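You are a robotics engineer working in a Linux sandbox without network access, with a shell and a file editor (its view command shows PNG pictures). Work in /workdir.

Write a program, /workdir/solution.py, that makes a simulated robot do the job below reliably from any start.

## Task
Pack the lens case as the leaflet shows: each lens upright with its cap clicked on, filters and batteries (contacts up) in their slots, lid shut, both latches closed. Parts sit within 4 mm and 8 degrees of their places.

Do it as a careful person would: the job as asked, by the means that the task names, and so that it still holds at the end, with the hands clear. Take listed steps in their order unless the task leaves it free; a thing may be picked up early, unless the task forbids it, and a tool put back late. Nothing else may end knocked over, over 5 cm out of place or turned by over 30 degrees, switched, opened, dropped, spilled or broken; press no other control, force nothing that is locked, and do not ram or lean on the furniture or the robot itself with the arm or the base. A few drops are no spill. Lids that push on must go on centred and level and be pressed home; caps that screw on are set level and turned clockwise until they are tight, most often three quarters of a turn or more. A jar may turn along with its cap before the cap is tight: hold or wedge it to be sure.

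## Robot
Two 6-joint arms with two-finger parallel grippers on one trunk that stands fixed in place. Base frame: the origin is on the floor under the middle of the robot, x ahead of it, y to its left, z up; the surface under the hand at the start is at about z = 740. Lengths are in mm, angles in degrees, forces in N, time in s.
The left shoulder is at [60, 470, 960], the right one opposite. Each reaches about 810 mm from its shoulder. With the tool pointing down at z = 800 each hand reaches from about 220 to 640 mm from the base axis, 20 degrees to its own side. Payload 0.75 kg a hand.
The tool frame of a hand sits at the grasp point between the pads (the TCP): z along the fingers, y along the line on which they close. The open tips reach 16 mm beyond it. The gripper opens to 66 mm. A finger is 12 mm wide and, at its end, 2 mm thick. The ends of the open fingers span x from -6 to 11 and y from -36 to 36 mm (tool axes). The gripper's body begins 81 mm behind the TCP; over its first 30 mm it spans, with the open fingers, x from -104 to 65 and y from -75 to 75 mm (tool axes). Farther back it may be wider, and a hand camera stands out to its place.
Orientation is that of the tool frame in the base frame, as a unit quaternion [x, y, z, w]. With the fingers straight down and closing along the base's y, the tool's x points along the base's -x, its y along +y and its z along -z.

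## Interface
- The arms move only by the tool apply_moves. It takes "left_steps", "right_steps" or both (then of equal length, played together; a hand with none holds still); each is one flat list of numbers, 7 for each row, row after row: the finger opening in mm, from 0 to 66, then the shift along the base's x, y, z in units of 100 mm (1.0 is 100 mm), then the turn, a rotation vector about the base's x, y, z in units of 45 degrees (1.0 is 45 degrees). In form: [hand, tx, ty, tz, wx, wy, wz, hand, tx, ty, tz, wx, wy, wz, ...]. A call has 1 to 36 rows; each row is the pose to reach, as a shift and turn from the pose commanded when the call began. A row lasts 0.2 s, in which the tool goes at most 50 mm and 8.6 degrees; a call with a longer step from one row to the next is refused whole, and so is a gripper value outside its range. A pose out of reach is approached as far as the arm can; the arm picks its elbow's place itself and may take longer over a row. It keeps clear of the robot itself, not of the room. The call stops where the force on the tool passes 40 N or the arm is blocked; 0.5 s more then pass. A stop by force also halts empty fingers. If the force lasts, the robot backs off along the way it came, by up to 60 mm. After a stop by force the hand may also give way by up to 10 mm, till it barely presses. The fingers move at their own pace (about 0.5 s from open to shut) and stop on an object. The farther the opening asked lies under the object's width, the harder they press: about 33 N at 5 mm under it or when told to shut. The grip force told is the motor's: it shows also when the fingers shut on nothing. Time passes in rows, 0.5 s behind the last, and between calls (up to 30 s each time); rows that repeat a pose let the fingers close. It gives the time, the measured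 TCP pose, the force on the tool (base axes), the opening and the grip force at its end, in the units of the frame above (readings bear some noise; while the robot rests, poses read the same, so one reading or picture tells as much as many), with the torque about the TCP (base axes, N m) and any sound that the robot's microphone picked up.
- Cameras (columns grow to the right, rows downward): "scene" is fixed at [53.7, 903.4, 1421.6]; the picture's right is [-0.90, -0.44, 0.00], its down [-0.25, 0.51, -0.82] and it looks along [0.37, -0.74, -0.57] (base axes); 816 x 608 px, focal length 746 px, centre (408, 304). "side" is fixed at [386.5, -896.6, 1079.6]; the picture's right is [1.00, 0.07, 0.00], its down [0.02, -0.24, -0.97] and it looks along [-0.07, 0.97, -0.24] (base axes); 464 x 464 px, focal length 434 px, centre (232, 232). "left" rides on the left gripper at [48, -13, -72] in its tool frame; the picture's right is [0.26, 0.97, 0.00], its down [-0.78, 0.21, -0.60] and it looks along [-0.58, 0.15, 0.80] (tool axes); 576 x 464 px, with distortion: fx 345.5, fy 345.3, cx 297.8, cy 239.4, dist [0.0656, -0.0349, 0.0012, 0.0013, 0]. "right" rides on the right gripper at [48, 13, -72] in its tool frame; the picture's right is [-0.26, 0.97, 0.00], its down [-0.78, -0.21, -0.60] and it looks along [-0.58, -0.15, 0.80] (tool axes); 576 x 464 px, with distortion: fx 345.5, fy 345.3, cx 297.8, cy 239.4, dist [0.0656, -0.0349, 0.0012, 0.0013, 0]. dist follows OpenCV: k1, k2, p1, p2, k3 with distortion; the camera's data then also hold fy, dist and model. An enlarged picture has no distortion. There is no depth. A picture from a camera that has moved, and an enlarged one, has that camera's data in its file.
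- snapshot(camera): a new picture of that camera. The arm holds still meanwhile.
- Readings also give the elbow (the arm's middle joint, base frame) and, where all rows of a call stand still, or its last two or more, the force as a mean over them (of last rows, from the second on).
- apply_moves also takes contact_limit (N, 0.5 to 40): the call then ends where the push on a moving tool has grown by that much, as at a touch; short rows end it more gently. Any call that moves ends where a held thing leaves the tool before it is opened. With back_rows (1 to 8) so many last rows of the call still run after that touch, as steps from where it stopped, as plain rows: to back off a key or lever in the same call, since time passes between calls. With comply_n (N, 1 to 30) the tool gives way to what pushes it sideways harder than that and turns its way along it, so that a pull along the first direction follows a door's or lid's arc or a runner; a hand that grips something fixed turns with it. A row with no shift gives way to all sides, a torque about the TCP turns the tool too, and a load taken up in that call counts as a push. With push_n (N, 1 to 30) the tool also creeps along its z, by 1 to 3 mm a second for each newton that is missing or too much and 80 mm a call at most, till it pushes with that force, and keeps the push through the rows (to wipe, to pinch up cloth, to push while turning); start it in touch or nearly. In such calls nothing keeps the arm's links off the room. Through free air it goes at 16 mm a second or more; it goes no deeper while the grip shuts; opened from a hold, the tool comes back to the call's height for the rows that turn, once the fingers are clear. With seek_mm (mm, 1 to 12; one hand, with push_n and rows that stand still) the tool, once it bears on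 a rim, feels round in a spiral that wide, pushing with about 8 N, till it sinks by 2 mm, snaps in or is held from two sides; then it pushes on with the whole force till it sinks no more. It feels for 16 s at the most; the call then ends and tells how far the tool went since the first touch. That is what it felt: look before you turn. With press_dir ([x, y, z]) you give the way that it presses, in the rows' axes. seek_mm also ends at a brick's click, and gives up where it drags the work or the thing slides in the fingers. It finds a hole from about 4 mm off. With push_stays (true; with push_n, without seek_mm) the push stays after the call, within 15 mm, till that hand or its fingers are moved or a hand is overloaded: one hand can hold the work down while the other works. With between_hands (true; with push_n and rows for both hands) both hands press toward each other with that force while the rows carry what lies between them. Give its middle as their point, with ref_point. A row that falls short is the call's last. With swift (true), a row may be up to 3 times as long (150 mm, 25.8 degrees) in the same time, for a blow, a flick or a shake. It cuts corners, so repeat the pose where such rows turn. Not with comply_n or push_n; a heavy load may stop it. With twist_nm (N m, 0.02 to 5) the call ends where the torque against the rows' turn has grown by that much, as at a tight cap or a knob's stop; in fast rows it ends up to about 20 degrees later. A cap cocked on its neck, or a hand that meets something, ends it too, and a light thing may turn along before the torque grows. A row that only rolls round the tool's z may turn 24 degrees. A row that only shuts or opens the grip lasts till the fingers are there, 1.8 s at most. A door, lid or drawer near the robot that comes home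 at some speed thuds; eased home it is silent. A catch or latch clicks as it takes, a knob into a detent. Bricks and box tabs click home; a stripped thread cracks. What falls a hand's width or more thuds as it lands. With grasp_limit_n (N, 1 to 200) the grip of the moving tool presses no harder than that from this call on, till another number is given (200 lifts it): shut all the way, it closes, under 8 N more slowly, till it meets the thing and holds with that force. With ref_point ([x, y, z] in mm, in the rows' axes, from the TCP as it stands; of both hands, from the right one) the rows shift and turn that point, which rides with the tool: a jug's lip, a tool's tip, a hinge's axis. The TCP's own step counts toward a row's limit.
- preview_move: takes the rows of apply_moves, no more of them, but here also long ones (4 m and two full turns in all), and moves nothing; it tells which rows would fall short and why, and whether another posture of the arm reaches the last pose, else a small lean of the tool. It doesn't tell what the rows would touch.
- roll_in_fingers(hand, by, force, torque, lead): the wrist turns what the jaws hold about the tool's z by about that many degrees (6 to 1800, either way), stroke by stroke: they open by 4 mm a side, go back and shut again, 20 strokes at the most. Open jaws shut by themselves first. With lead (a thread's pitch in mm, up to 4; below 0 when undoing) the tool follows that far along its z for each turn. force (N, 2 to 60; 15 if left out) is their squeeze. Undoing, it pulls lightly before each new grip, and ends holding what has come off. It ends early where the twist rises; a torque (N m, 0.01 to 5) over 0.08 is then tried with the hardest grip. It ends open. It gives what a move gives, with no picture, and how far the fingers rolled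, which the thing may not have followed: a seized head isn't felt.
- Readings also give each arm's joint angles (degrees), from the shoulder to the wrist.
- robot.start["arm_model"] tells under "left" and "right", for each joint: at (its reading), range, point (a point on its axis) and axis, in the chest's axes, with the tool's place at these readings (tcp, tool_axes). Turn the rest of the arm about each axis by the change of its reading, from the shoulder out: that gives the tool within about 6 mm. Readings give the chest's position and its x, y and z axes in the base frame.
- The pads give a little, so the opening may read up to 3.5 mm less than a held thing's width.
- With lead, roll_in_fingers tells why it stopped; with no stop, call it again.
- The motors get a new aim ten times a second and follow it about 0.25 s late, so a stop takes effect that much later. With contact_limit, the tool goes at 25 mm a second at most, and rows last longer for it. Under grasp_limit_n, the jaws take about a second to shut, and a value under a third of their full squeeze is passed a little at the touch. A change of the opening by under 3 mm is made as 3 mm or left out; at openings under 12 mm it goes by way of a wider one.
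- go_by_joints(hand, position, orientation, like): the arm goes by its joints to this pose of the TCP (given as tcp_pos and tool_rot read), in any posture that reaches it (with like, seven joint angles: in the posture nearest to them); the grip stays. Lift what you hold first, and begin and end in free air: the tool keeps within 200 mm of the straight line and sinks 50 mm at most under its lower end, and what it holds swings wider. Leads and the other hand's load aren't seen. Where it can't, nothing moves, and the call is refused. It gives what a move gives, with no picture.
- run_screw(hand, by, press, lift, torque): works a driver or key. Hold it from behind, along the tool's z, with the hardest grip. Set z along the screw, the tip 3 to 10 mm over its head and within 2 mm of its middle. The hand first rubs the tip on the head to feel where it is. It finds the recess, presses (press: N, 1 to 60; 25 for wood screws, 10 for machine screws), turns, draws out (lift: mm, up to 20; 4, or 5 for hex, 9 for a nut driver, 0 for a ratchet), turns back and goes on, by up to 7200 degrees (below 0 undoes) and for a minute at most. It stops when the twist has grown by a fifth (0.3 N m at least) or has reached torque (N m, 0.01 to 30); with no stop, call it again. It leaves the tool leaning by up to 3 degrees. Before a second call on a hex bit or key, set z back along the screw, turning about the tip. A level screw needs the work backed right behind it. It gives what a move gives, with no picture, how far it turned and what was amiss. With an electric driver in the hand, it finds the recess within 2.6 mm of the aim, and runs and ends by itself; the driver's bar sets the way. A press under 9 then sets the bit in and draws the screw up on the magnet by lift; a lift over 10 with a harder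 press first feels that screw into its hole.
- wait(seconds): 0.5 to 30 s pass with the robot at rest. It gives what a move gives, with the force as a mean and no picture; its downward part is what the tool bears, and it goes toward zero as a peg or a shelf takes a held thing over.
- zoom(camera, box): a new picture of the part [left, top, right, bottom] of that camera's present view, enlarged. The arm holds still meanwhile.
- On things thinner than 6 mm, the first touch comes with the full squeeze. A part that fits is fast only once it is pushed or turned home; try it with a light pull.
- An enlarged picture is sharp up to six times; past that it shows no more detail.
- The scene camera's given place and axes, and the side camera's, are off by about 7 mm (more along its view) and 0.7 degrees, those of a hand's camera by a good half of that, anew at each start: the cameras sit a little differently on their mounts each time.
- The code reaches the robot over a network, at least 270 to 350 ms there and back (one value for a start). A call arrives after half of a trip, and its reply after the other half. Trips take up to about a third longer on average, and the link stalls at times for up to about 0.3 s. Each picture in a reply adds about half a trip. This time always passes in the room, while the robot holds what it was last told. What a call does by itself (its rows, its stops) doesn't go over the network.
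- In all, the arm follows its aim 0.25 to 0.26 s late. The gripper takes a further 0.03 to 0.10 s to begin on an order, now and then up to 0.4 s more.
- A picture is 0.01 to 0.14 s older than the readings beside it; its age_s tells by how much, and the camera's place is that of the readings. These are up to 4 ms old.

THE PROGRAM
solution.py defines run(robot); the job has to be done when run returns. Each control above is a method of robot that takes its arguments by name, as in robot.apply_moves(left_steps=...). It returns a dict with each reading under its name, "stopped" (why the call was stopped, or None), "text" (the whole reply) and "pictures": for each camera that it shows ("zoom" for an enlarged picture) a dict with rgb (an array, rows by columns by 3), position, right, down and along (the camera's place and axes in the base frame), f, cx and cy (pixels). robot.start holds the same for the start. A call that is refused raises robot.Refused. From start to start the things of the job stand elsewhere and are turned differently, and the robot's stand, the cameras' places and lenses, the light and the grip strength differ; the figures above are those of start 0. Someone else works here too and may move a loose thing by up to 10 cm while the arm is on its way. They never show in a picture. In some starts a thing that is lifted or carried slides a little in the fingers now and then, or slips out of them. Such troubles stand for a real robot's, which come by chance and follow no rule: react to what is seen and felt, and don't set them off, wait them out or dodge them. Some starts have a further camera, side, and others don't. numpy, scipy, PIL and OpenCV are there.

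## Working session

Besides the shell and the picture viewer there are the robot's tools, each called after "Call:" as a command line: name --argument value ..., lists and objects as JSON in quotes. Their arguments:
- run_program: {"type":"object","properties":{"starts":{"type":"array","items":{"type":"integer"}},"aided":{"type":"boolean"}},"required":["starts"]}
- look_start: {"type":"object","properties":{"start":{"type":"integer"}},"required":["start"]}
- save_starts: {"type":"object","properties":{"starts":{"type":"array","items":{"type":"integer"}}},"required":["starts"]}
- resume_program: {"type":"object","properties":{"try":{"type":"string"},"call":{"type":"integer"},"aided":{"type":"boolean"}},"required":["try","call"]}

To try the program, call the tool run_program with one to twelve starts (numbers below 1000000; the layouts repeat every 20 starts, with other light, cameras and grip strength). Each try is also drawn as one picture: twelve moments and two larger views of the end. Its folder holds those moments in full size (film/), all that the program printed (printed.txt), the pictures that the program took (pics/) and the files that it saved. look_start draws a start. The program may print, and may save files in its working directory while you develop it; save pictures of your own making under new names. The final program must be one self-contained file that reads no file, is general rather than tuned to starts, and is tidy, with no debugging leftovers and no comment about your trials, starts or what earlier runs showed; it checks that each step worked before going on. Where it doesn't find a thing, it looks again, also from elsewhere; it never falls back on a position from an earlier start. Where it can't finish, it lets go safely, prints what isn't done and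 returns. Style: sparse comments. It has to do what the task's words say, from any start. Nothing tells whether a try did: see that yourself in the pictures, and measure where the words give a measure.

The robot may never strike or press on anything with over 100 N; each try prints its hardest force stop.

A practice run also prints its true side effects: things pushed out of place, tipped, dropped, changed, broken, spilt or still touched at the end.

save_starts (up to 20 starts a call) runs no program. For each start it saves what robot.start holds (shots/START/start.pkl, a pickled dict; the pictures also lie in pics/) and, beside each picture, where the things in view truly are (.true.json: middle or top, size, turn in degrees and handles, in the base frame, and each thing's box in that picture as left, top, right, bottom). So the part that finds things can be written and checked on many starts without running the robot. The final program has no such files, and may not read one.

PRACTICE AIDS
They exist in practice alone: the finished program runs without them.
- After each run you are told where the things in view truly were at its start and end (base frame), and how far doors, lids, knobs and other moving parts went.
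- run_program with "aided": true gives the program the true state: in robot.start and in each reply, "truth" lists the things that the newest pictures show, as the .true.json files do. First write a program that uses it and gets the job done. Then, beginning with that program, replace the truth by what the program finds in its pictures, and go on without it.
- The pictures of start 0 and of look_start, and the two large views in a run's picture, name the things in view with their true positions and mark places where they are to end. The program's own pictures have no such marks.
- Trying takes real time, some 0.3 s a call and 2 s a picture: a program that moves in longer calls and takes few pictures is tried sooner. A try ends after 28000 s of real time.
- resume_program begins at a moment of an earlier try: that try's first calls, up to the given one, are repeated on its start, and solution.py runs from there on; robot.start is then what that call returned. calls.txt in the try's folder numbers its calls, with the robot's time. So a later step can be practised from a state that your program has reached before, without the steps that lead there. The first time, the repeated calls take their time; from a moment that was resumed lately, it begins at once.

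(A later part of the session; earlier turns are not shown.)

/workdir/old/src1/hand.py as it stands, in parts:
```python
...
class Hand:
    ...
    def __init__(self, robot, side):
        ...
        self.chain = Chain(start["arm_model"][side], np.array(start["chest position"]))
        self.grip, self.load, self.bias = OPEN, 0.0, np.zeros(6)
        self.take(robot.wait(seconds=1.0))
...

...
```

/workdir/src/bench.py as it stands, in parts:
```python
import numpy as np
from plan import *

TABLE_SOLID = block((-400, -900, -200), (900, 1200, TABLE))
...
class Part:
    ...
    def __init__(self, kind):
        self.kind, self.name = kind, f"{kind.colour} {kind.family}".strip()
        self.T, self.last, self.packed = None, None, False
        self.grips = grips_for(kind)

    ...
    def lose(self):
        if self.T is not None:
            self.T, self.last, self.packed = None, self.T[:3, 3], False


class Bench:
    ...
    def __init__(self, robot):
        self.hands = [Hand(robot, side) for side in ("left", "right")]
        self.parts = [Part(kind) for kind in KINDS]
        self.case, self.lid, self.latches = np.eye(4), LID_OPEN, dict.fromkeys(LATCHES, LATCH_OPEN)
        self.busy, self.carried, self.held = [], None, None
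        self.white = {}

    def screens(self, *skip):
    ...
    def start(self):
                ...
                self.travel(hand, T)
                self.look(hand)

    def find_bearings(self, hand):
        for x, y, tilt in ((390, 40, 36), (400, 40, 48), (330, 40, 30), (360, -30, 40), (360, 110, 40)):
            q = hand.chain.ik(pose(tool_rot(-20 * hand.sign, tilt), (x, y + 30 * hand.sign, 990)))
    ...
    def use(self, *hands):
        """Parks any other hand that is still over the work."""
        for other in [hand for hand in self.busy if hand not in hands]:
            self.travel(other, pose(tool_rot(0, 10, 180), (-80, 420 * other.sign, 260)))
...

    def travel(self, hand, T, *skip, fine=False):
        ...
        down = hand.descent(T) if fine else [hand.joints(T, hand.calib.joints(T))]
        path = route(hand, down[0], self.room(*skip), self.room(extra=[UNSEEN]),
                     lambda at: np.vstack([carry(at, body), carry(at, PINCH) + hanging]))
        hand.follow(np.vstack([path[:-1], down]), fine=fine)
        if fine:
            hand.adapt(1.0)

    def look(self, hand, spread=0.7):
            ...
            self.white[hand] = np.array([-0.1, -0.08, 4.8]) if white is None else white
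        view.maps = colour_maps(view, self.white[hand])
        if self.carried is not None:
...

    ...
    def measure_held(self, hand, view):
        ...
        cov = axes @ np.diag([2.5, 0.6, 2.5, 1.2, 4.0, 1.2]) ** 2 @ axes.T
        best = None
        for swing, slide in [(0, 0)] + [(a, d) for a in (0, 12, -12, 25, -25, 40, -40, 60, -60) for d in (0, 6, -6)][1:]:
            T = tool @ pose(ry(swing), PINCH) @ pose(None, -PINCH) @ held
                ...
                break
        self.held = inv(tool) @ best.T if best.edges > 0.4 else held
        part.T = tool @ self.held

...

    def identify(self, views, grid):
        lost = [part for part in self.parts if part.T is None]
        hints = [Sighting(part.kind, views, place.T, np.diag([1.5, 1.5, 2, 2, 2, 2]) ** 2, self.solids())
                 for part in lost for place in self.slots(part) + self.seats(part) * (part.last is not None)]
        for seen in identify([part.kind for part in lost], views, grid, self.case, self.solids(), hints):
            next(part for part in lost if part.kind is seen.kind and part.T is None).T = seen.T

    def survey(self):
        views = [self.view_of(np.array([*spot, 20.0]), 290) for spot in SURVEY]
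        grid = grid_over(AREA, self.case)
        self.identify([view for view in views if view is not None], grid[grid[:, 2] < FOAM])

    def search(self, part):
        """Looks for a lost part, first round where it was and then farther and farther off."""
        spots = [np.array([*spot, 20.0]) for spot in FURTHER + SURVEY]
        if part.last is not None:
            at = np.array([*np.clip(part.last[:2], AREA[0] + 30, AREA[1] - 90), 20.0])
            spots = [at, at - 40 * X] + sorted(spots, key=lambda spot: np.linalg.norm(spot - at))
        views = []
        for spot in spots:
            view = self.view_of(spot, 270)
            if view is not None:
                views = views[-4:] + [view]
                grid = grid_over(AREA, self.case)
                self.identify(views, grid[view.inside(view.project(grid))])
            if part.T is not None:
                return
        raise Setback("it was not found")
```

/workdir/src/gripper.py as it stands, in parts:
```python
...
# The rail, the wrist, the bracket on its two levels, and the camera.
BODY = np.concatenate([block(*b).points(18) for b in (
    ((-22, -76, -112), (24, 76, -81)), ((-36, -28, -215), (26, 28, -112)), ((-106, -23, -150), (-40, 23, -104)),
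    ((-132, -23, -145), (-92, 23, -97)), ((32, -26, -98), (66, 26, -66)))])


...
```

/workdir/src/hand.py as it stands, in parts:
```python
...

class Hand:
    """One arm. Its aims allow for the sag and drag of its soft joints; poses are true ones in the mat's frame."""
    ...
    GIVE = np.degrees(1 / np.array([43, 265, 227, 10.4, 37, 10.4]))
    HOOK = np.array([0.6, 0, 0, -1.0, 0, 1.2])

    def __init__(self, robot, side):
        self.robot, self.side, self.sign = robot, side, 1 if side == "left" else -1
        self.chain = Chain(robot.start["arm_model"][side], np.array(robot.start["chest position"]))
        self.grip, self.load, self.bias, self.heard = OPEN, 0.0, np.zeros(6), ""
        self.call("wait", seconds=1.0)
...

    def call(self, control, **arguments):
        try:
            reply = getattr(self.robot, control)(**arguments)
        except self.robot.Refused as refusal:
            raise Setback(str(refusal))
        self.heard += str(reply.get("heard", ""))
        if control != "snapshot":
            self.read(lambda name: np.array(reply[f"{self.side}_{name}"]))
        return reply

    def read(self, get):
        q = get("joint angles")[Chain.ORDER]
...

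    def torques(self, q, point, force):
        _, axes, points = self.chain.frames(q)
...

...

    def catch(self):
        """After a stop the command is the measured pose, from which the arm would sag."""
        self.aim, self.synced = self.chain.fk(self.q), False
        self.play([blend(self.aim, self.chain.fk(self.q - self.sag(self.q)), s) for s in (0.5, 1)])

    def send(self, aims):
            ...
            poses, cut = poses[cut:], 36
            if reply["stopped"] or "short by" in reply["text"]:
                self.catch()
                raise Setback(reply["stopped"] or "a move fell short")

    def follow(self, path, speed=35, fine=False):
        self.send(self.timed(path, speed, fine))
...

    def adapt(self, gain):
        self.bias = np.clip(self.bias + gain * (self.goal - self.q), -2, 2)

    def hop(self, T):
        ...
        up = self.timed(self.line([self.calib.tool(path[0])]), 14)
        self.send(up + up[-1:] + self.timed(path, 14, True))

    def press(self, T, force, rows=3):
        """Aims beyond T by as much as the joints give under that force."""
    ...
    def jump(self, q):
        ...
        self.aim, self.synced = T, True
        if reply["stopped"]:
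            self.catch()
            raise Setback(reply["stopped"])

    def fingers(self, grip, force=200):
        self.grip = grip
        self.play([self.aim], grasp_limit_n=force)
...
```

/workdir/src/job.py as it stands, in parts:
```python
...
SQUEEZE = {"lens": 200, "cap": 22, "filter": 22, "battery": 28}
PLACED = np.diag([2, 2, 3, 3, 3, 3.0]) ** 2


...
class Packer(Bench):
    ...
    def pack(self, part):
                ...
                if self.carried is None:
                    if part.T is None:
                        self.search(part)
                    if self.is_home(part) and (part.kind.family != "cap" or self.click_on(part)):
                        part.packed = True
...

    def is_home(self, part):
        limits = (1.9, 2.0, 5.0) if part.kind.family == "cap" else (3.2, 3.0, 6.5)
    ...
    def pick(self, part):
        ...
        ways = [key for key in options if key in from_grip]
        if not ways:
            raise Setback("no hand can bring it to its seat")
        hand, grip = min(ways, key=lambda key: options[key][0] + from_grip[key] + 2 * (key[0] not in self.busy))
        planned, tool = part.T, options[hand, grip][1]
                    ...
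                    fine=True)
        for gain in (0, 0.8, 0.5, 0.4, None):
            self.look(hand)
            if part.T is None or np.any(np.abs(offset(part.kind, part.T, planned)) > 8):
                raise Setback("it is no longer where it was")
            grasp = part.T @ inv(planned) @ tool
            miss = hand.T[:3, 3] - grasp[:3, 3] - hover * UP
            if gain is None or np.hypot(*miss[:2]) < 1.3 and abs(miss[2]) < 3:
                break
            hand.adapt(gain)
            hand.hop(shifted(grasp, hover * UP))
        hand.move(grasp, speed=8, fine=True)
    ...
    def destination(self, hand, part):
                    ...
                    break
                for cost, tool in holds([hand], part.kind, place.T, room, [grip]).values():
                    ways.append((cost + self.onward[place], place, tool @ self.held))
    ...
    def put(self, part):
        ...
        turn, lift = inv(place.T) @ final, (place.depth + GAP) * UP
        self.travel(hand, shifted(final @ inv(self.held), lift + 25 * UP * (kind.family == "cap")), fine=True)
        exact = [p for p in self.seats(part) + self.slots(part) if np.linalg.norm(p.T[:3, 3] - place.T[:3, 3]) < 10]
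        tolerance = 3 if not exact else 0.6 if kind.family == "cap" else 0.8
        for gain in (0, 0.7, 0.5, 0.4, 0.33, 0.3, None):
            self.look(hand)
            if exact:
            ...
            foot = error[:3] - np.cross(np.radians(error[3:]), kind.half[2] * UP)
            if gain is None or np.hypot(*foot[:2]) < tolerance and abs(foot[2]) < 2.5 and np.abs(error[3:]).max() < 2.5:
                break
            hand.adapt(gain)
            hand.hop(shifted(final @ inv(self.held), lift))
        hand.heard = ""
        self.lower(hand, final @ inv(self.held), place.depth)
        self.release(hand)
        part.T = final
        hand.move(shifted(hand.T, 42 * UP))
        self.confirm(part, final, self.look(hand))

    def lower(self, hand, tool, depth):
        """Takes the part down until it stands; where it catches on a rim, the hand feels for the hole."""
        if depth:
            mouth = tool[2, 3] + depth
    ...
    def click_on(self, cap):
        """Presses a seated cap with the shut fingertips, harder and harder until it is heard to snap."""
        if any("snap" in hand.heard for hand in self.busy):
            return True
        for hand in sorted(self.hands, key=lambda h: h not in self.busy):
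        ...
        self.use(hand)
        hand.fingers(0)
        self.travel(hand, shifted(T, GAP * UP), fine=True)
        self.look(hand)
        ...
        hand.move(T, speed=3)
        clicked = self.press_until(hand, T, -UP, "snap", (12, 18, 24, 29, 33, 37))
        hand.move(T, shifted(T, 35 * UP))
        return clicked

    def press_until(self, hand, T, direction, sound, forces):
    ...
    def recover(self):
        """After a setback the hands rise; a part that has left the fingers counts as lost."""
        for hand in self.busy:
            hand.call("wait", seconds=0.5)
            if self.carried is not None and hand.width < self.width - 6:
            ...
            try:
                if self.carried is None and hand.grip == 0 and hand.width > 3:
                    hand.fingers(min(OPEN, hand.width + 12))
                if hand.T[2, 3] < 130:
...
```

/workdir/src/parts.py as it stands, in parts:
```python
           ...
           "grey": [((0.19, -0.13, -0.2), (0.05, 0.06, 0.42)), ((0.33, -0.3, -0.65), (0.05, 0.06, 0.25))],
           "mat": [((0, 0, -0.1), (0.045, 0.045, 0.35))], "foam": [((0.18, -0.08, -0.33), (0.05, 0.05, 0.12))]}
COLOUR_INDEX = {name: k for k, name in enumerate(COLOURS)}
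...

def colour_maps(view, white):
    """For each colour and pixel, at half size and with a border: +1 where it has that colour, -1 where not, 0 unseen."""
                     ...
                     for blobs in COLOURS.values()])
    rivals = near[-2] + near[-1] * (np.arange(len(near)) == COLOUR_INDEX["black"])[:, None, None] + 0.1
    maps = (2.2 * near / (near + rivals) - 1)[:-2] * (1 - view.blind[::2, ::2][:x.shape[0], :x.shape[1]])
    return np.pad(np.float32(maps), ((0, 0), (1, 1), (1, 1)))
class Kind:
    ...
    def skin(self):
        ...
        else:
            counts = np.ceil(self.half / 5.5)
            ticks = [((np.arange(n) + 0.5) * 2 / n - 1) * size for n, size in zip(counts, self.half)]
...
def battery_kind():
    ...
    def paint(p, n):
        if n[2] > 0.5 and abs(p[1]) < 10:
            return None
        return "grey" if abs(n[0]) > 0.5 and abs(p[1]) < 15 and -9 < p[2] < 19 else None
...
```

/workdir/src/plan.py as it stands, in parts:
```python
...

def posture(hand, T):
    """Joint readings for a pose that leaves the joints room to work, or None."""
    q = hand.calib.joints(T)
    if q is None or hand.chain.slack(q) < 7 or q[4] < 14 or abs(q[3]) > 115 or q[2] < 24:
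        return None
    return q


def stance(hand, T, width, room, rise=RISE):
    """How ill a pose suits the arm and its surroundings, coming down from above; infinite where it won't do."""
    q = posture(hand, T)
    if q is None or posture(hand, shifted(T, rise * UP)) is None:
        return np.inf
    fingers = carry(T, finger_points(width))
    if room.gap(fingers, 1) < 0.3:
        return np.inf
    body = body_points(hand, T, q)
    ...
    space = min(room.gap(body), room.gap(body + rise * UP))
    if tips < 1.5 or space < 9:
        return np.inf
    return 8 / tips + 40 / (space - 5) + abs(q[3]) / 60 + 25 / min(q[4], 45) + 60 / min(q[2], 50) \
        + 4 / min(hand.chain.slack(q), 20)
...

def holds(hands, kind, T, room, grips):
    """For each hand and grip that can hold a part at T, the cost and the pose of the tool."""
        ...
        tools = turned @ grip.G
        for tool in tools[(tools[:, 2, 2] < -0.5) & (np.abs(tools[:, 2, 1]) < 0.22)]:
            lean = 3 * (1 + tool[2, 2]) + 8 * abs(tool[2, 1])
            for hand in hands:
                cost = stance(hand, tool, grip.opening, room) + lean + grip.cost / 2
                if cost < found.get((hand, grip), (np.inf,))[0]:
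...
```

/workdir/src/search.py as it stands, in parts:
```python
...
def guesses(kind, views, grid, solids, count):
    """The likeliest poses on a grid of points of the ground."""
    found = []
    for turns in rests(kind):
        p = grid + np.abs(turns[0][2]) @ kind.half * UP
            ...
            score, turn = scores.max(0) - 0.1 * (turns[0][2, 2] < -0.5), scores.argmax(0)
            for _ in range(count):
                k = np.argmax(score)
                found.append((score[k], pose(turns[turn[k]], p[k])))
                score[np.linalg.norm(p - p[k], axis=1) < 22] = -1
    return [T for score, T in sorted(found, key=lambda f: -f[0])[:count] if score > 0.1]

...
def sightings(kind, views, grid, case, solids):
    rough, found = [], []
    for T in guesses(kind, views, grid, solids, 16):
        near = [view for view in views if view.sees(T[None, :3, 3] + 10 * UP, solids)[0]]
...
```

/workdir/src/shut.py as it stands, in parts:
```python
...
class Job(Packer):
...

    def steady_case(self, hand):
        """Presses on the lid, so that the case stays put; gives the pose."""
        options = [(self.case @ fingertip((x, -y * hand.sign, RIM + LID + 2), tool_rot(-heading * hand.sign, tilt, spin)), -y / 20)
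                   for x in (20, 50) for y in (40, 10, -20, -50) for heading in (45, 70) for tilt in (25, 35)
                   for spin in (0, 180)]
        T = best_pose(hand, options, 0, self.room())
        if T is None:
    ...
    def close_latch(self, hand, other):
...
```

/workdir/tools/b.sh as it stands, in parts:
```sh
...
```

```bash
cd /workdir; cp -r src old/src2; python3 - <<'E'
import re
def sub(f,a,b,n=1):
    s=open(f'src/{f}.py').read()
    assert s.count(a)>=1,(f,a)
    open(f'src/{f}.py','w').write(s.replace(a,b) if n==0 else s.replace(a,b,n))
# gripper
sub('gripper','''BODY = np.concatenate([block(*b).points(18) for b in (
    ((-22, -76, -112), (24, 76, -81)), ((-36, -28, -215), (26, 28, -112)), ((-106, -23, -150), (-40, 23, -104)),
    ((-132, -23, -145), (-92, 23, -97)), ((32, -26, -98), (66, 26, -66)))])
''','''BLOCKS = [block(*b) for b in (
    ((-22, -76, -112), (24, 76, -81)), ((-36, -28, -215), (26, 28, -112)), ((-106, -23, -150), (-40, 23, -104)),
    ((-132, -23, -145), (-92, 23, -97)), ((32, -26, -98), (66, 26, -66)))]
BODY = np.concatenate([b.points(18) for b in BLOCKS])


def gripper_solids(T, width, margin):
    fingers = block((-28, -width / 2 - 31, -81), (28, width / 2 + 31, 16))
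    return [Solid(T @ b.T, b.half + margin) for b in BLOCKS + [fingers]]
''')
# parts
sub('parts','''           "mat": [''','''           "gold": [((0.34, -0.5, -0.25), (0.06, 0.18, 0.4))],
           "mat": [''')
sub('parts','def colour_maps(view, white):','def colour_maps(view, white, case):')
sub('parts','''    rivals = near[-2] + near[-1] * (''','''    foam = near[-1] * view.cover([FOAM_SOLID.moved(case).points(100)])[::2, ::2]
    rivals = near[-2] + foam * (''')
sub('parts',"(1 - view.blind[::2, ::2][:x.shape[0], :x.shape[1]])","(1 - view.blind[::2, ::2])")
sub('parts','np.ceil(self.half / 5.5)','np.ceil(self.half / 5)')
sub('parts','''        if n[2] > 0.5 and abs(p[1]) < 10:
            return None''','''        if n[2] > 0.5 and abs(p[0]) < 4 and abs(p[1]) < 10:
            return "gold"''')
# search
sub('search','''    found = []
    for turns in rests(kind):''','''    found = []
    for turns in rests(kind):''')
sub('search','''            for _ in range(count):
                k = np.argmax(score)
                found.append((score[k], pose(turns[turn[k]], p[k])))
                score[np.linalg.norm(p - p[k], axis=1) < 22] = -1
    return [T for score, T in sorted(found, key=lambda f: -f[0])[:count] if score > 0.1]''','''            for rank in range(count):
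                k = np.argmax(score)
                found.append((score[k], rank, pose(turns[turn[k]], p[k])))
                score[np.linalg.norm(p - p[k], axis=1) < 22] = -1
    found.sort(key=lambda f: -f[0])
    return [T for k, (score, rank, T) in enumerate(found) if score > 0.1 and (k < count or rank < 3)]''')
sub('search','guesses(kind, views, grid, solids, 16)','guesses(kind, views, grid, solids, 14)')
# hand
sub('hand','''    HOOK = np.array([0.6, 0, 0, -1.0, 0, 1.2])
''','''    HOOK = np.array([0.6, 0, 0, -1.0, 0, 1.2])
    LEARNING = np.array([0.4, 0.25, 0.2, 0.5, 0.2, 0.35])
''')
sub('hand','''    def __init__(self, robot, side):
        self.robot, self.side, self.sign = robot, side, 1 if side == "left" else -1
''','''    def __init__(self, link, side):
        self.link, self.call, self.side, self.sign = link, link.call, side, 1 if side == "left" else -1
        robot = link.robot
        link.hands.append(self)
''')
sub('hand','''self.grip, self.load, self.bias, self.heard = OPEN, 0.0, np.zeros(6), ""''','self.grip, self.load, self.bias = OPEN, 0.0, np.zeros(6)')
sub('hand','''    def call(self, control, **arguments):
        try:
            reply = getattr(self.robot, control)(**arguments)
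        except self.robot.Refused as refusal:
            raise Setback(str(refusal))
        self.heard += str(reply.get("heard", ""))
        if control != "snapshot":
            self.read(lambda name: np.array(reply[f"{self.side}_{name}"]))
        return reply

''','')
sub('hand','''class Hand:''','''class Link:
    """The line to the robot; it hands the readings on and keeps what was heard."""

    def __init__(self, robot):
        self.robot, self.hands, self.heard = robot, [], ""

    def call(self, control, **arguments):
        try:
            reply = getattr(self.robot, control)(**arguments)
        except self.robot.Refused as refusal:
            raise Setback(str(refusal))
        self.heard += str(reply.get("heard", ""))
        if control != "snapshot":
            for hand in self.hands:
                hand.read(lambda name: np.array(reply[f"{hand.side}_{name}"]))
        return reply

    def halted(self, why):
        """A stop drops the commands of both arms."""
        for hand in self.hands:
            hand.aim = hand.chain.fk(hand.q)
        for hand in self.hands:
            hand.catch(hand.aim)
        raise Setback(why)


class Hand:''')
sub('hand','''    def catch(self):
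        """After a stop the command is the measured pose, from which the arm would sag."""
        self.aim, self.synced = self.chain.fk(self.q), False
        self.play([blend(self.aim, self.chain.fk(self.q - self.sag(self.q)), s) for s in (0.5, 1)])
''','''    def catch(self, measured=None):
        """After a stop the command is the measured pose, from which the arm would sag."""
        self.aim, self.synced = self.chain.fk(self.q) if measured is None else measured, False
        lift = difference(self.chain.fk(self.q - self.sag(self.q)), self.chain.fk(self.q))
        self.play([nudged(self.aim, s * lift) for s in (0.5, 1)])
''')
sub('hand','''            if reply["stopped"] or "short by" in reply["text"]:
                self.catch()
                raise Setback(reply["stopped"] or "a move fell short")
''','''            if reply["stopped"]:
                self.link.halted(reply["stopped"])
            if "short by" in reply["text"]:
                self.catch()
                raise Setback("a move fell short")
''')
sub('hand','''            self.catch()
            raise Setback(reply["stopped"])

    def fingers''','''            self.link.halted(reply["stopped"])

    def fingers''')
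sub('hand','''    def adapt(self, gain):
        self.bias = np.clip(self.bias + gain * (self.goal - self.q), -2, 2)
''','''    def adapt(self):
        """Learns from where a free descent has ended; a large miss tells of a touch instead."""
        miss = self.goal - self.q
        if np.abs(miss).max() < 2:
            self.bias = np.clip(self.bias + self.LEARNING * miss, -1.2, 1.2)
''')
sub('hand','''        self.send(up + up[-1:] + self.timed(path, 14, True))
''','''        self.send(up + up[-1:] + self.timed(path, 14, True))
        self.adapt()
''')
sub('hand','''    def torques(self''','''    def solids(self):
        elbow, wrist = carry(self.calib.base(), self.chain.frames(self.q)[2][2:4])
        return gripper_solids(self.T, self.width, 0) + [block(p - 40, p + 40) for p in np.linspace(wrist, elbow, 5)]

    def torques(self''')
# plan
sub('plan','''def posture(hand, T):
    """Joint readings for a pose that leaves the joints room to work, or None."""
    q = hand.calib.joints(T)
    if q is None or hand.chain.slack(q) < 7 or q[4] < 14 or abs(q[3]) > 115 or q[2] < 24:
        return None
    return q


def stance(hand, T, width, room, rise=RISE):
    """How ill a pose suits the arm and its surroundings, coming down from above; infinite where it won't do."""
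    q = posture(hand, T)
    if q is None or posture(hand, shifted(T, rise * UP)) is None:
        return np.inf
    fingers = carry(T, finger_points(width))
    if room.gap(fingers, 1) < 0.3:
        return np.inf''','''def posture(hand, T, spare=1):
    """Joint readings for a pose that leaves the joints room to work, or None; plans keep some to spare."""
    q = hand.calib.joints(T)
    if q is None or min(hand.chain.slack(q) - 4.5, q[4] - 11, (125 - abs(q[3])) / 3, (q[2] - 18) / 3) < 3 * spare:
        return None
    return q


def stance(hand, T, width, room, rise=RISE, spare=1):
    """How ill a pose suits the arm and its surroundings, coming down from above; infinite where it won't do."""
    q = posture(hand, T, spare)
    if q is None or posture(hand, shifted(T, rise * UP), spare) is None:
        return np.inf
    fingers = carry(T, finger_points(width))
    if room.gap(fingers, 1) < 2.3 * spare - 2:
        return np.inf''')
sub('plan','''    if tips < 1.5 or space < 9:
        return np.inf
    return 8 / tips + 40 / (space - 5)''','''    if tips < 0.2 + 1.3 * spare or space < 6 + 3 * spare:
        return np.inf
    return 8 / tips + 40 / (space - 5)''')
sub('plan','def holds(hands, kind, T, room, grips):','def holds(hands, kind, T, room, grips, spare=1):')
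sub('plan','''tools[(tools[:, 2, 2] < -0.5) & (np.abs(tools[:, 2, 1]) < 0.22)]''','''tools[(tools[:, 2, 2] < -0.4 - 0.09 * spare) & (np.abs(tools[:, 2, 1]) < 0.3 - 0.08 * spare)]''')
sub('plan','stance(hand, tool, grip.opening, room) + lean','stance(hand, tool, grip.opening, room, RISE, spare) + lean')
# bench
sub('bench','''        self.hands = [Hand(robot, side) for side in ("left", "right")]
''','''        self.link = Link(robot)
        self.hands = [Hand(self.link, side) for side in ("left", "right")]
''')
sub('bench','self.T, self.last, self.packed = None, None, False','self.T, self.last, self.packed, self.snapped = None, None, False, False')
sub('bench','''        path = route(hand, down[0], self.room(*skip), self.room(extra=[UNSEEN]),
''','''        others = [solid for other in self.busy if other is not hand for solid in other.solids()]
        path = route(hand, down[0], self.room(*skip, extra=others), self.room(extra=[UNSEEN] + others),
''')
sub('bench','hand.adapt(1.0)','hand.adapt()')
sub('bench','colour_maps(view, self.white[hand])','colour_maps(view, self.white[hand], self.case)')
s=open('src/bench.py').read()
a=s.index('        best = None\n        for swing, slide');b=s.index('        self.held = inv(tool) @ best.T')
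s=s[:a]+'''        pinch = carry(tool, PINCH)

        def moved(T, swing, slide):
            turn = pose(rot(np.radians(swing) * tool[:3, 1]), pinch - slide * UP) @ pose(None, -pinch)
            seen = Sighting(part.kind, [view], turn @ T, cov, [FOAM_SOLID.moved(self.case)], 10)
            seen.score -= 0.001 * apart(seen.T, tool @ held)
            return seen

        near = [(swing, slide) for slide in (0, 3, 6, -3) for swing in (0, 5, -5, 10, -10)]
        far = [(swing, slide) for slide in (0, 6, 12) for swing in (0, 18, -18, 28, -28, 40, -40, 60, -60)]
        best = moved(tool @ held, 0, 0)
        for enough, moves in ((0.88, near), (0.55, far), (0.55, near)):
            if best.edges < enough:
                best = max([best] + [moved(best.T, *move) for move in moves], key=lambda seen: seen.score)
'''+s[b:]
a=s.index('    def identify(self')
s=s[:a]+'''    def identify(self, views, grid):
        """Looks for all lost parts in the views and gives those that are found."""
        lost = [part for part in self.parts if part.T is None]
        hints = []
        for part in lost:
            for place in self.slots(part) + self.seats(part) * (part.last is not None):
                hints += [Sighting(part.kind, views, place.T, cov, self.solids()) for cov in (FLAT, PLACED)]
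                hints[-1].score -= 0.07
        grid = grid[LEAFLET.distance(grid) > 10]
        for seen in identify([part.kind for part in lost], views, grid, self.case, self.solids(), hints):
            next(part for part in lost if part.kind is seen.kind and part.T is None).T = seen.T
        return [part for part in lost if part.T is not None]

    def survey(self):
        views = [self.view_of(np.array([*spot, 20.0]), 290) for spot in SURVEY]
        grid = grid_over(AREA, self.case)
        self.identify([view for view in views if view is not None], grid[grid[:, 2] < FOAM])

    def search(self, part):
        """Looks for a lost part, first round where it was and then farther and farther off."""
        spots = [np.array([*spot, 20.0]) for spot in SURVEY + FURTHER]
        if part.last is not None:
            at = np.array([*np.clip(part.last[:2], AREA[0] + 30, AREA[1] - 90), 20.0])
            spots = [at, at - 40 * X] + sorted(spots, key=lambda spot: np.linalg.norm(spot - at))
        views = []
        for spot in spots:
            view = self.view_of(spot + np.append(self.rng.uniform(-15, 15, 2), 0), 270)
            if view is None:
                continue
            views = views[-4:] + [view]
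            grid = grid_over(AREA, self.case)
            for found in self.identify(views, grid[view.inside(view.project(grid))]):
                views += self.verify(found)
            if part.T is not None:
                return
        raise Setback("it was not found")

    def verify(self, part):
        """A second look from close by, which a false find does not stand; gives the new views."""
        T, part.T = part.T, None
        view = self.view_of(T[:3, 3], 215)
        if view is None:
            part.T = T
            return []
        seen = [Sighting(part.kind, [view], T, cov, self.solids()) for cov in (FLAT, LOOSE)]
        best = seen[1] if seen[1].score > seen[0].score + 0.07 else seen[0]
        if best.sight < 0.25 or best.edges + 0.5 * best.colours > Sighting.SURE - 0.05:
            part.T = best.T
        return [view]
'''
s=s.replace('        self.white = {}\n','        self.white, self.rng = {}, np.random.default_rng(0)\n')
open('src/bench.py','w').write(s)
sub('search','''LOOSE = ''','''PLACED = np.diag([2, 2, 3, 3, 3, 3.0]) ** 2
LOOSE = ''')
sub('job','''PLACED = np.diag([2, 2, 3, 3, 3, 3.0]) ** 2
''','')
# job
sub('job','''                    if part.T is None:
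                        self.search(part)
''','''                    self.locate(part)
''')
sub('job','''    def is_home(self, part):''','''    def locate(self, part):
        """Finds the part, and any other that has gone from its place and may be in the way."""
        for other in self.parts:
            if other is not part and other.T is None and other.last is not None and not other.sought:
                other.sought = True
                with suppress(Setback):
                    self.search(other)
        if part.T is None:
            self.search(part)

    def is_home(self, part):''')
sub('job','import numpy as np\n','import numpy as np\nfrom contextlib import suppress\n')
sub('bench','self.T, self.last, self.packed, self.snapped = None, None, False, False','self.T, self.last = None, None\n        self.packed = self.snapped = self.sought = False')
sub('bench','self.T, self.last, self.packed = None, self.T[:3, 3], False','self.T, self.last, self.packed, self.sought = None, self.T[:3, 3], False, False')
sub('job','''        if not ways:
            raise Setback("no hand can bring it to its seat")''','''        if not ways:
            part.lose()
            raise Setback("no hand can bring it to its seat")''')
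sub('job','''        for gain in (0, 0.8, 0.5, 0.4, None):
            self.look(hand)
            if part.T is None or np.any(np.abs(offset(part.kind, part.T, planned)) > 8):
                raise Setback("it is no longer where it was")
            grasp = part.T @ inv(planned) @ tool
            miss = hand.T[:3, 3] - grasp[:3, 3] - hover * UP
            if gain is None or np.hypot(*miss[:2]) < 1.3 and abs(miss[2]) < 3:
                break
            hand.adapt(gain)
''','''        for tolerance in (1.2, 1.2, 1.5, 1.8, np.inf):
            self.look(hand)
            if part.T is None or np.any(np.abs(offset(part.kind, part.T, planned)) > 8):
                raise Setback("it is no longer where it was")
            if any(other.T is None and other.last is not None and not other.sought for other in self.parts):
                raise Setback("something near it has moved")
            grasp = part.T @ inv(planned) @ tool
            miss = hand.T[:3, 3] - grasp[:3, 3] - hover * UP
            if np.hypot(*miss[:2]) < tolerance and abs(miss[2]) < 2.5 * tolerance:
                break
''')
sub('job','holds([hand], part.kind, place.T, room, [grip]).values()','holds([hand], part.kind, place.T, room, [grip], 0).values()')
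sub('job','''lift + 25 * UP * (kind.family == "cap")), fine=True)''','''lift + (25 if kind.family == "cap" else 10) * UP), fine=True)''')
sub('job','''        tolerance = 3 if not exact else 0.6 if kind.family == "cap" else 0.8
        for gain in (0, 0.7, 0.5, 0.4, 0.33, 0.3, None):
''','''        for tolerance in np.array([0.6, 0.6, 0.65, 0.7, 0.8, 0.9, 1.1, np.inf]) * (
                4 if not exact else 1 if kind.family == "cap" else 1.3):
''')
sub('job','''            if gain is None or np.hypot(*foot[:2]) < tolerance and abs(foot[2]) < 2.5 and np.abs(error[3:]).max() < 2.5:
                break
            hand.adapt(gain)
''','''            if np.hypot(*foot[:2]) < tolerance and max(abs(foot[2]), *np.abs(error[3:])) < 2 + tolerance:
                break
''')
sub('job','''        hand.heard = ""
        self.lower(hand, final @ inv(self.held), place.depth)
        self.release(hand)
        part.T = final
''','''        self.link.heard = ""
        self.lower(hand, final @ inv(self.held), place.depth)
        self.release(hand)
        part.T, part.snapped = final, "snap" in self.link.heard
''')
sub('job','''        if any("snap" in hand.heard for hand in self.busy):
''','''        if cap.snapped:
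''')
sub('job','''        clicked = self.press_until(hand, T, -UP, "snap", (12, 18, 24, 29, 33, 37))
        hand.move(T, shifted(T, 35 * UP))
        return clicked
''','''        cap.snapped = self.press_until(hand, T, -UP, "snap", (12, 18, 24, 29, 33, 37))
        hand.move(T, shifted(T, 35 * UP))
        return cap.snapped
''')
sub('job','''        hand.fingers(0)
        self.travel(hand, shifted(T, GAP * UP), fine=True)''','''        self.link.heard = ""
        hand.fingers(0)
        self.travel(hand, shifted(T, GAP * UP), fine=True)''')
sub('job','''        hand.heard = ""
        for force in forces:
            try:
                hand.press(T, force * direction, 2)
            except Setback:
                break
            if sound in hand.heard:
                break
        return sound in hand.heard
''','''        with suppress(Setback):
            for force in forces:
                if sound not in self.link.heard:
                    hand.press(T, force * direction, 2)
        return sound in self.link.heard
''')
sub('job','''        for hand in self.busy:
            hand.call("wait"''','''        for hand in self.busy[::-1]:
            hand.call("wait"''')
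sub('job','''            try:
                if self.carried is None and hand.grip''','''            with suppress(Setback):
                if self.carried is None and hand.grip''')
sub('job','''                self.look(hand)
            except Setback:
                pass
''','''                self.look(hand)
''')
sub('bench','''        for other in [hand for hand in self.busy if hand not in hands]:''','''        for other in [hand for hand in self.busy[::-1] if hand not in hands]:''')
# shut
sub('shut','''    def steady_case(self, hand):
        """Presses on the lid, so that the case stays put; gives the pose."""''','''    def steady_case(self, hand, keep_off):
        """Presses on the lid, so that the case stays put; gives the pose."""''')
sub('shut','''for y in (40, 10, -20, -50) for heading in (45, 70) for tilt in (25, 35)
                   for spin in (0, 180)]
        T = best_pose(hand, options, 0, self.room())''','''for y in (40, 20, 0, -20, -40, -70) for heading in (45, 70, 90)
                   for tilt in (25, 35) for spin in (0, 180)]
        T = best_pose(hand, options, 0, self.room(extra=keep_off), 50)''')
sub('shut','''        steady = self.steady_case(other)
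''','''        sweep = [shifted(T, h * UP) for T in (pinch(LATCH_OPEN, 20), pinch(30, 0), push(0)) for h in (0, 40, 80)]
        steady = self.steady_case(other, [solid for T in sweep for solid in gripper_solids(T, 50, 8)])
''')
sub('shut','        hand.heard = ""\n','        self.link.heard = ""\n')
sub('shut','if "click" in hand.heard or self.press_until','if self.press_until')
sub('shut','''        self.repeat(self.shut_lid''','''        self.repeat(self.shut_lid''')
E
sed -i 's/colour_maps(v,e\[.white.\])/colour_maps(v,e["white"],e["case"])/' tools/rp.py; sed -i 's/colour_maps(v,white_of(v,sol)\[0\])/colour_maps(v,white_of(v,sol)[0],I)/' tmp/t5.py
python3 tmp/a1.py; python3 tmp/t5.py 7 11 6 16 17 8 | grep -v rack
```

```text
0.92 0.0 0.44 [ 86.6 350.4  28. ] t0.3
0.9 0.62 1.0 [ 86.9 351.   28. ] t0.1
0.0 0.0 0.0 [ 87. 351.  28.] t0.0
0.87 0.0 0.28 [ 87.  350.7  28. ] t0.1
[ 85. 355.  28.] t0.0; [265. 555.  17.] t0.0; [ 90.  355.   10.5] t90.0; [265. 530.  17.] t0.0; [240.  545.   -0.5] t90.0; [215.  545.   -0.5] t90.0; [265.  540.   -0.5] t90.0; [225.  505.   -0.5] t90.0; [265. 555.  17.] t180.0; [260.  170.   -0.5] t90.0; [ 85. 355.  19.] t90.0; [265. 550.   8.] t90.0; [220.  480.   -0.5] t90.0; [265.  565.   -0.5] t90.0; [225. 540.  17.] t0.0; [235.  375.   -0.5] t90.0; [265. 575.   8.] t90.0; [ 90. 355.  28.] t180.0; [265. 530.  17.] t180.0; [ 87.2 351.2  28. ] t179.9 0.81 0.53 1.0 0.87
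[ 87.  350.8  27.8] t0.3 0.9 0.6 1.44 1.2
[ 82.4 358.3  19. ] t90.0 0.32 0.22 1.55 0.43
[ 83.1 358.9  19. ] t89.9 0.36 0.2 1.55 0.46
[ 88.5 354.6  10.5] t90.0 0.22 0.23 1.0 0.33
[ 91.7 357.5  10.5] t90.0 0.22 0.32 1.0 0.38
start 7 9
13 9s rec d0.8 1.40 | blc d0.7 1.39 | yec d0.7 1.36 | b d0.2 1.27 | b d0.3 1.21 | grc d1.3 t37/38 1.21 | rel d0.2 1.14 | yel d0.3 1.07 | grf d0.3 1.07 | amf d0.9 1.05 | grl d0.8 t90/89 1.03 | blf d0.5 1.00 | bll d0.9 t91/89 0.98
  missing []
start 11 9
13 12s grc d0.7 1.41 | rec d0.7 1.39 | blc d0.8 1.34 | b d0.2 1.27 | yel d0.2 1.17 | yec d0.5 1.17 | b d0.5 t90/90 1.16 | grf d0.4 1.08 | grl d0.2 1.04 | bll d0.9 t19/19 1.03 | rel d0.2 1.03 | blf d0.4 0.99 | amf d0.4 0.97
  missing []
start 6 9
13 12s rec d0.8 1.42 | yec d0.7 1.39 | blc d0.9 1.38 | grc d0.7 1.33 | b d0.3 1.26 | b d0.9 t90/90 1.12 | yel d0.3 1.07 | grf d0.6 1.06 | rel d0.3 1.05 | grl d0.2 1.04 | amf d0.7 1.02 | blf d0.4 0.98 | bll d0.2 0.87
  missing []
start 16 9
13 10s blc d0.8 1.39 | rec d0.7 1.32 | b d0.2 1.32 | grc d0.6 1.31 | b d0.1 1.31 | yec d0.7 1.26 | bll d0.2 1.15 | rel d0.3 1.13 | yel d0.2 1.07 | grf d0.4 1.05 | amf d0.4 1.01 | blf d0.4 0.98 | grl d0.3 t90/90 0.95
  missing []
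start 17 9
13 14s yec d0.8 1.41 | rec d0.7 1.40 | b d0.1 1.34 | grc d0.8 1.33 | b d0.2 1.28 | blc d0.8 1.22 | amf d0.5 1.02 | bll d0.3 1.00 | grf d0.4 1.00 | yel d0.8 t19/19 0.99 | grl d0.9 t20/19 0.99 | rel d0.2 0.98 | blf d0.4 0.96
  missing []
start 8 9
12 11s blc d0.8 1.40 | rec d0.8 1.36 | yec d0.7 1.25 | b d0.1 1.20 | b d0.2 1.19 | bll d0.2 1.18 | grl d0.5 t90/90 1.14 | rel d0.1 1.09 | yel d0.3 1.08 | grf d0.2 1.00 | amf d0.3 0.97 | blf d0.4 0.96
  missing [('wide lens cap', array([ 178., -361.,    1.]), 23)]
```

```bash
cd /workdir; bash tools/b.sh exp/spy.py; python3 -m pyflakes solution.py 2>/dev/null | head
```

```text
(no output)
```

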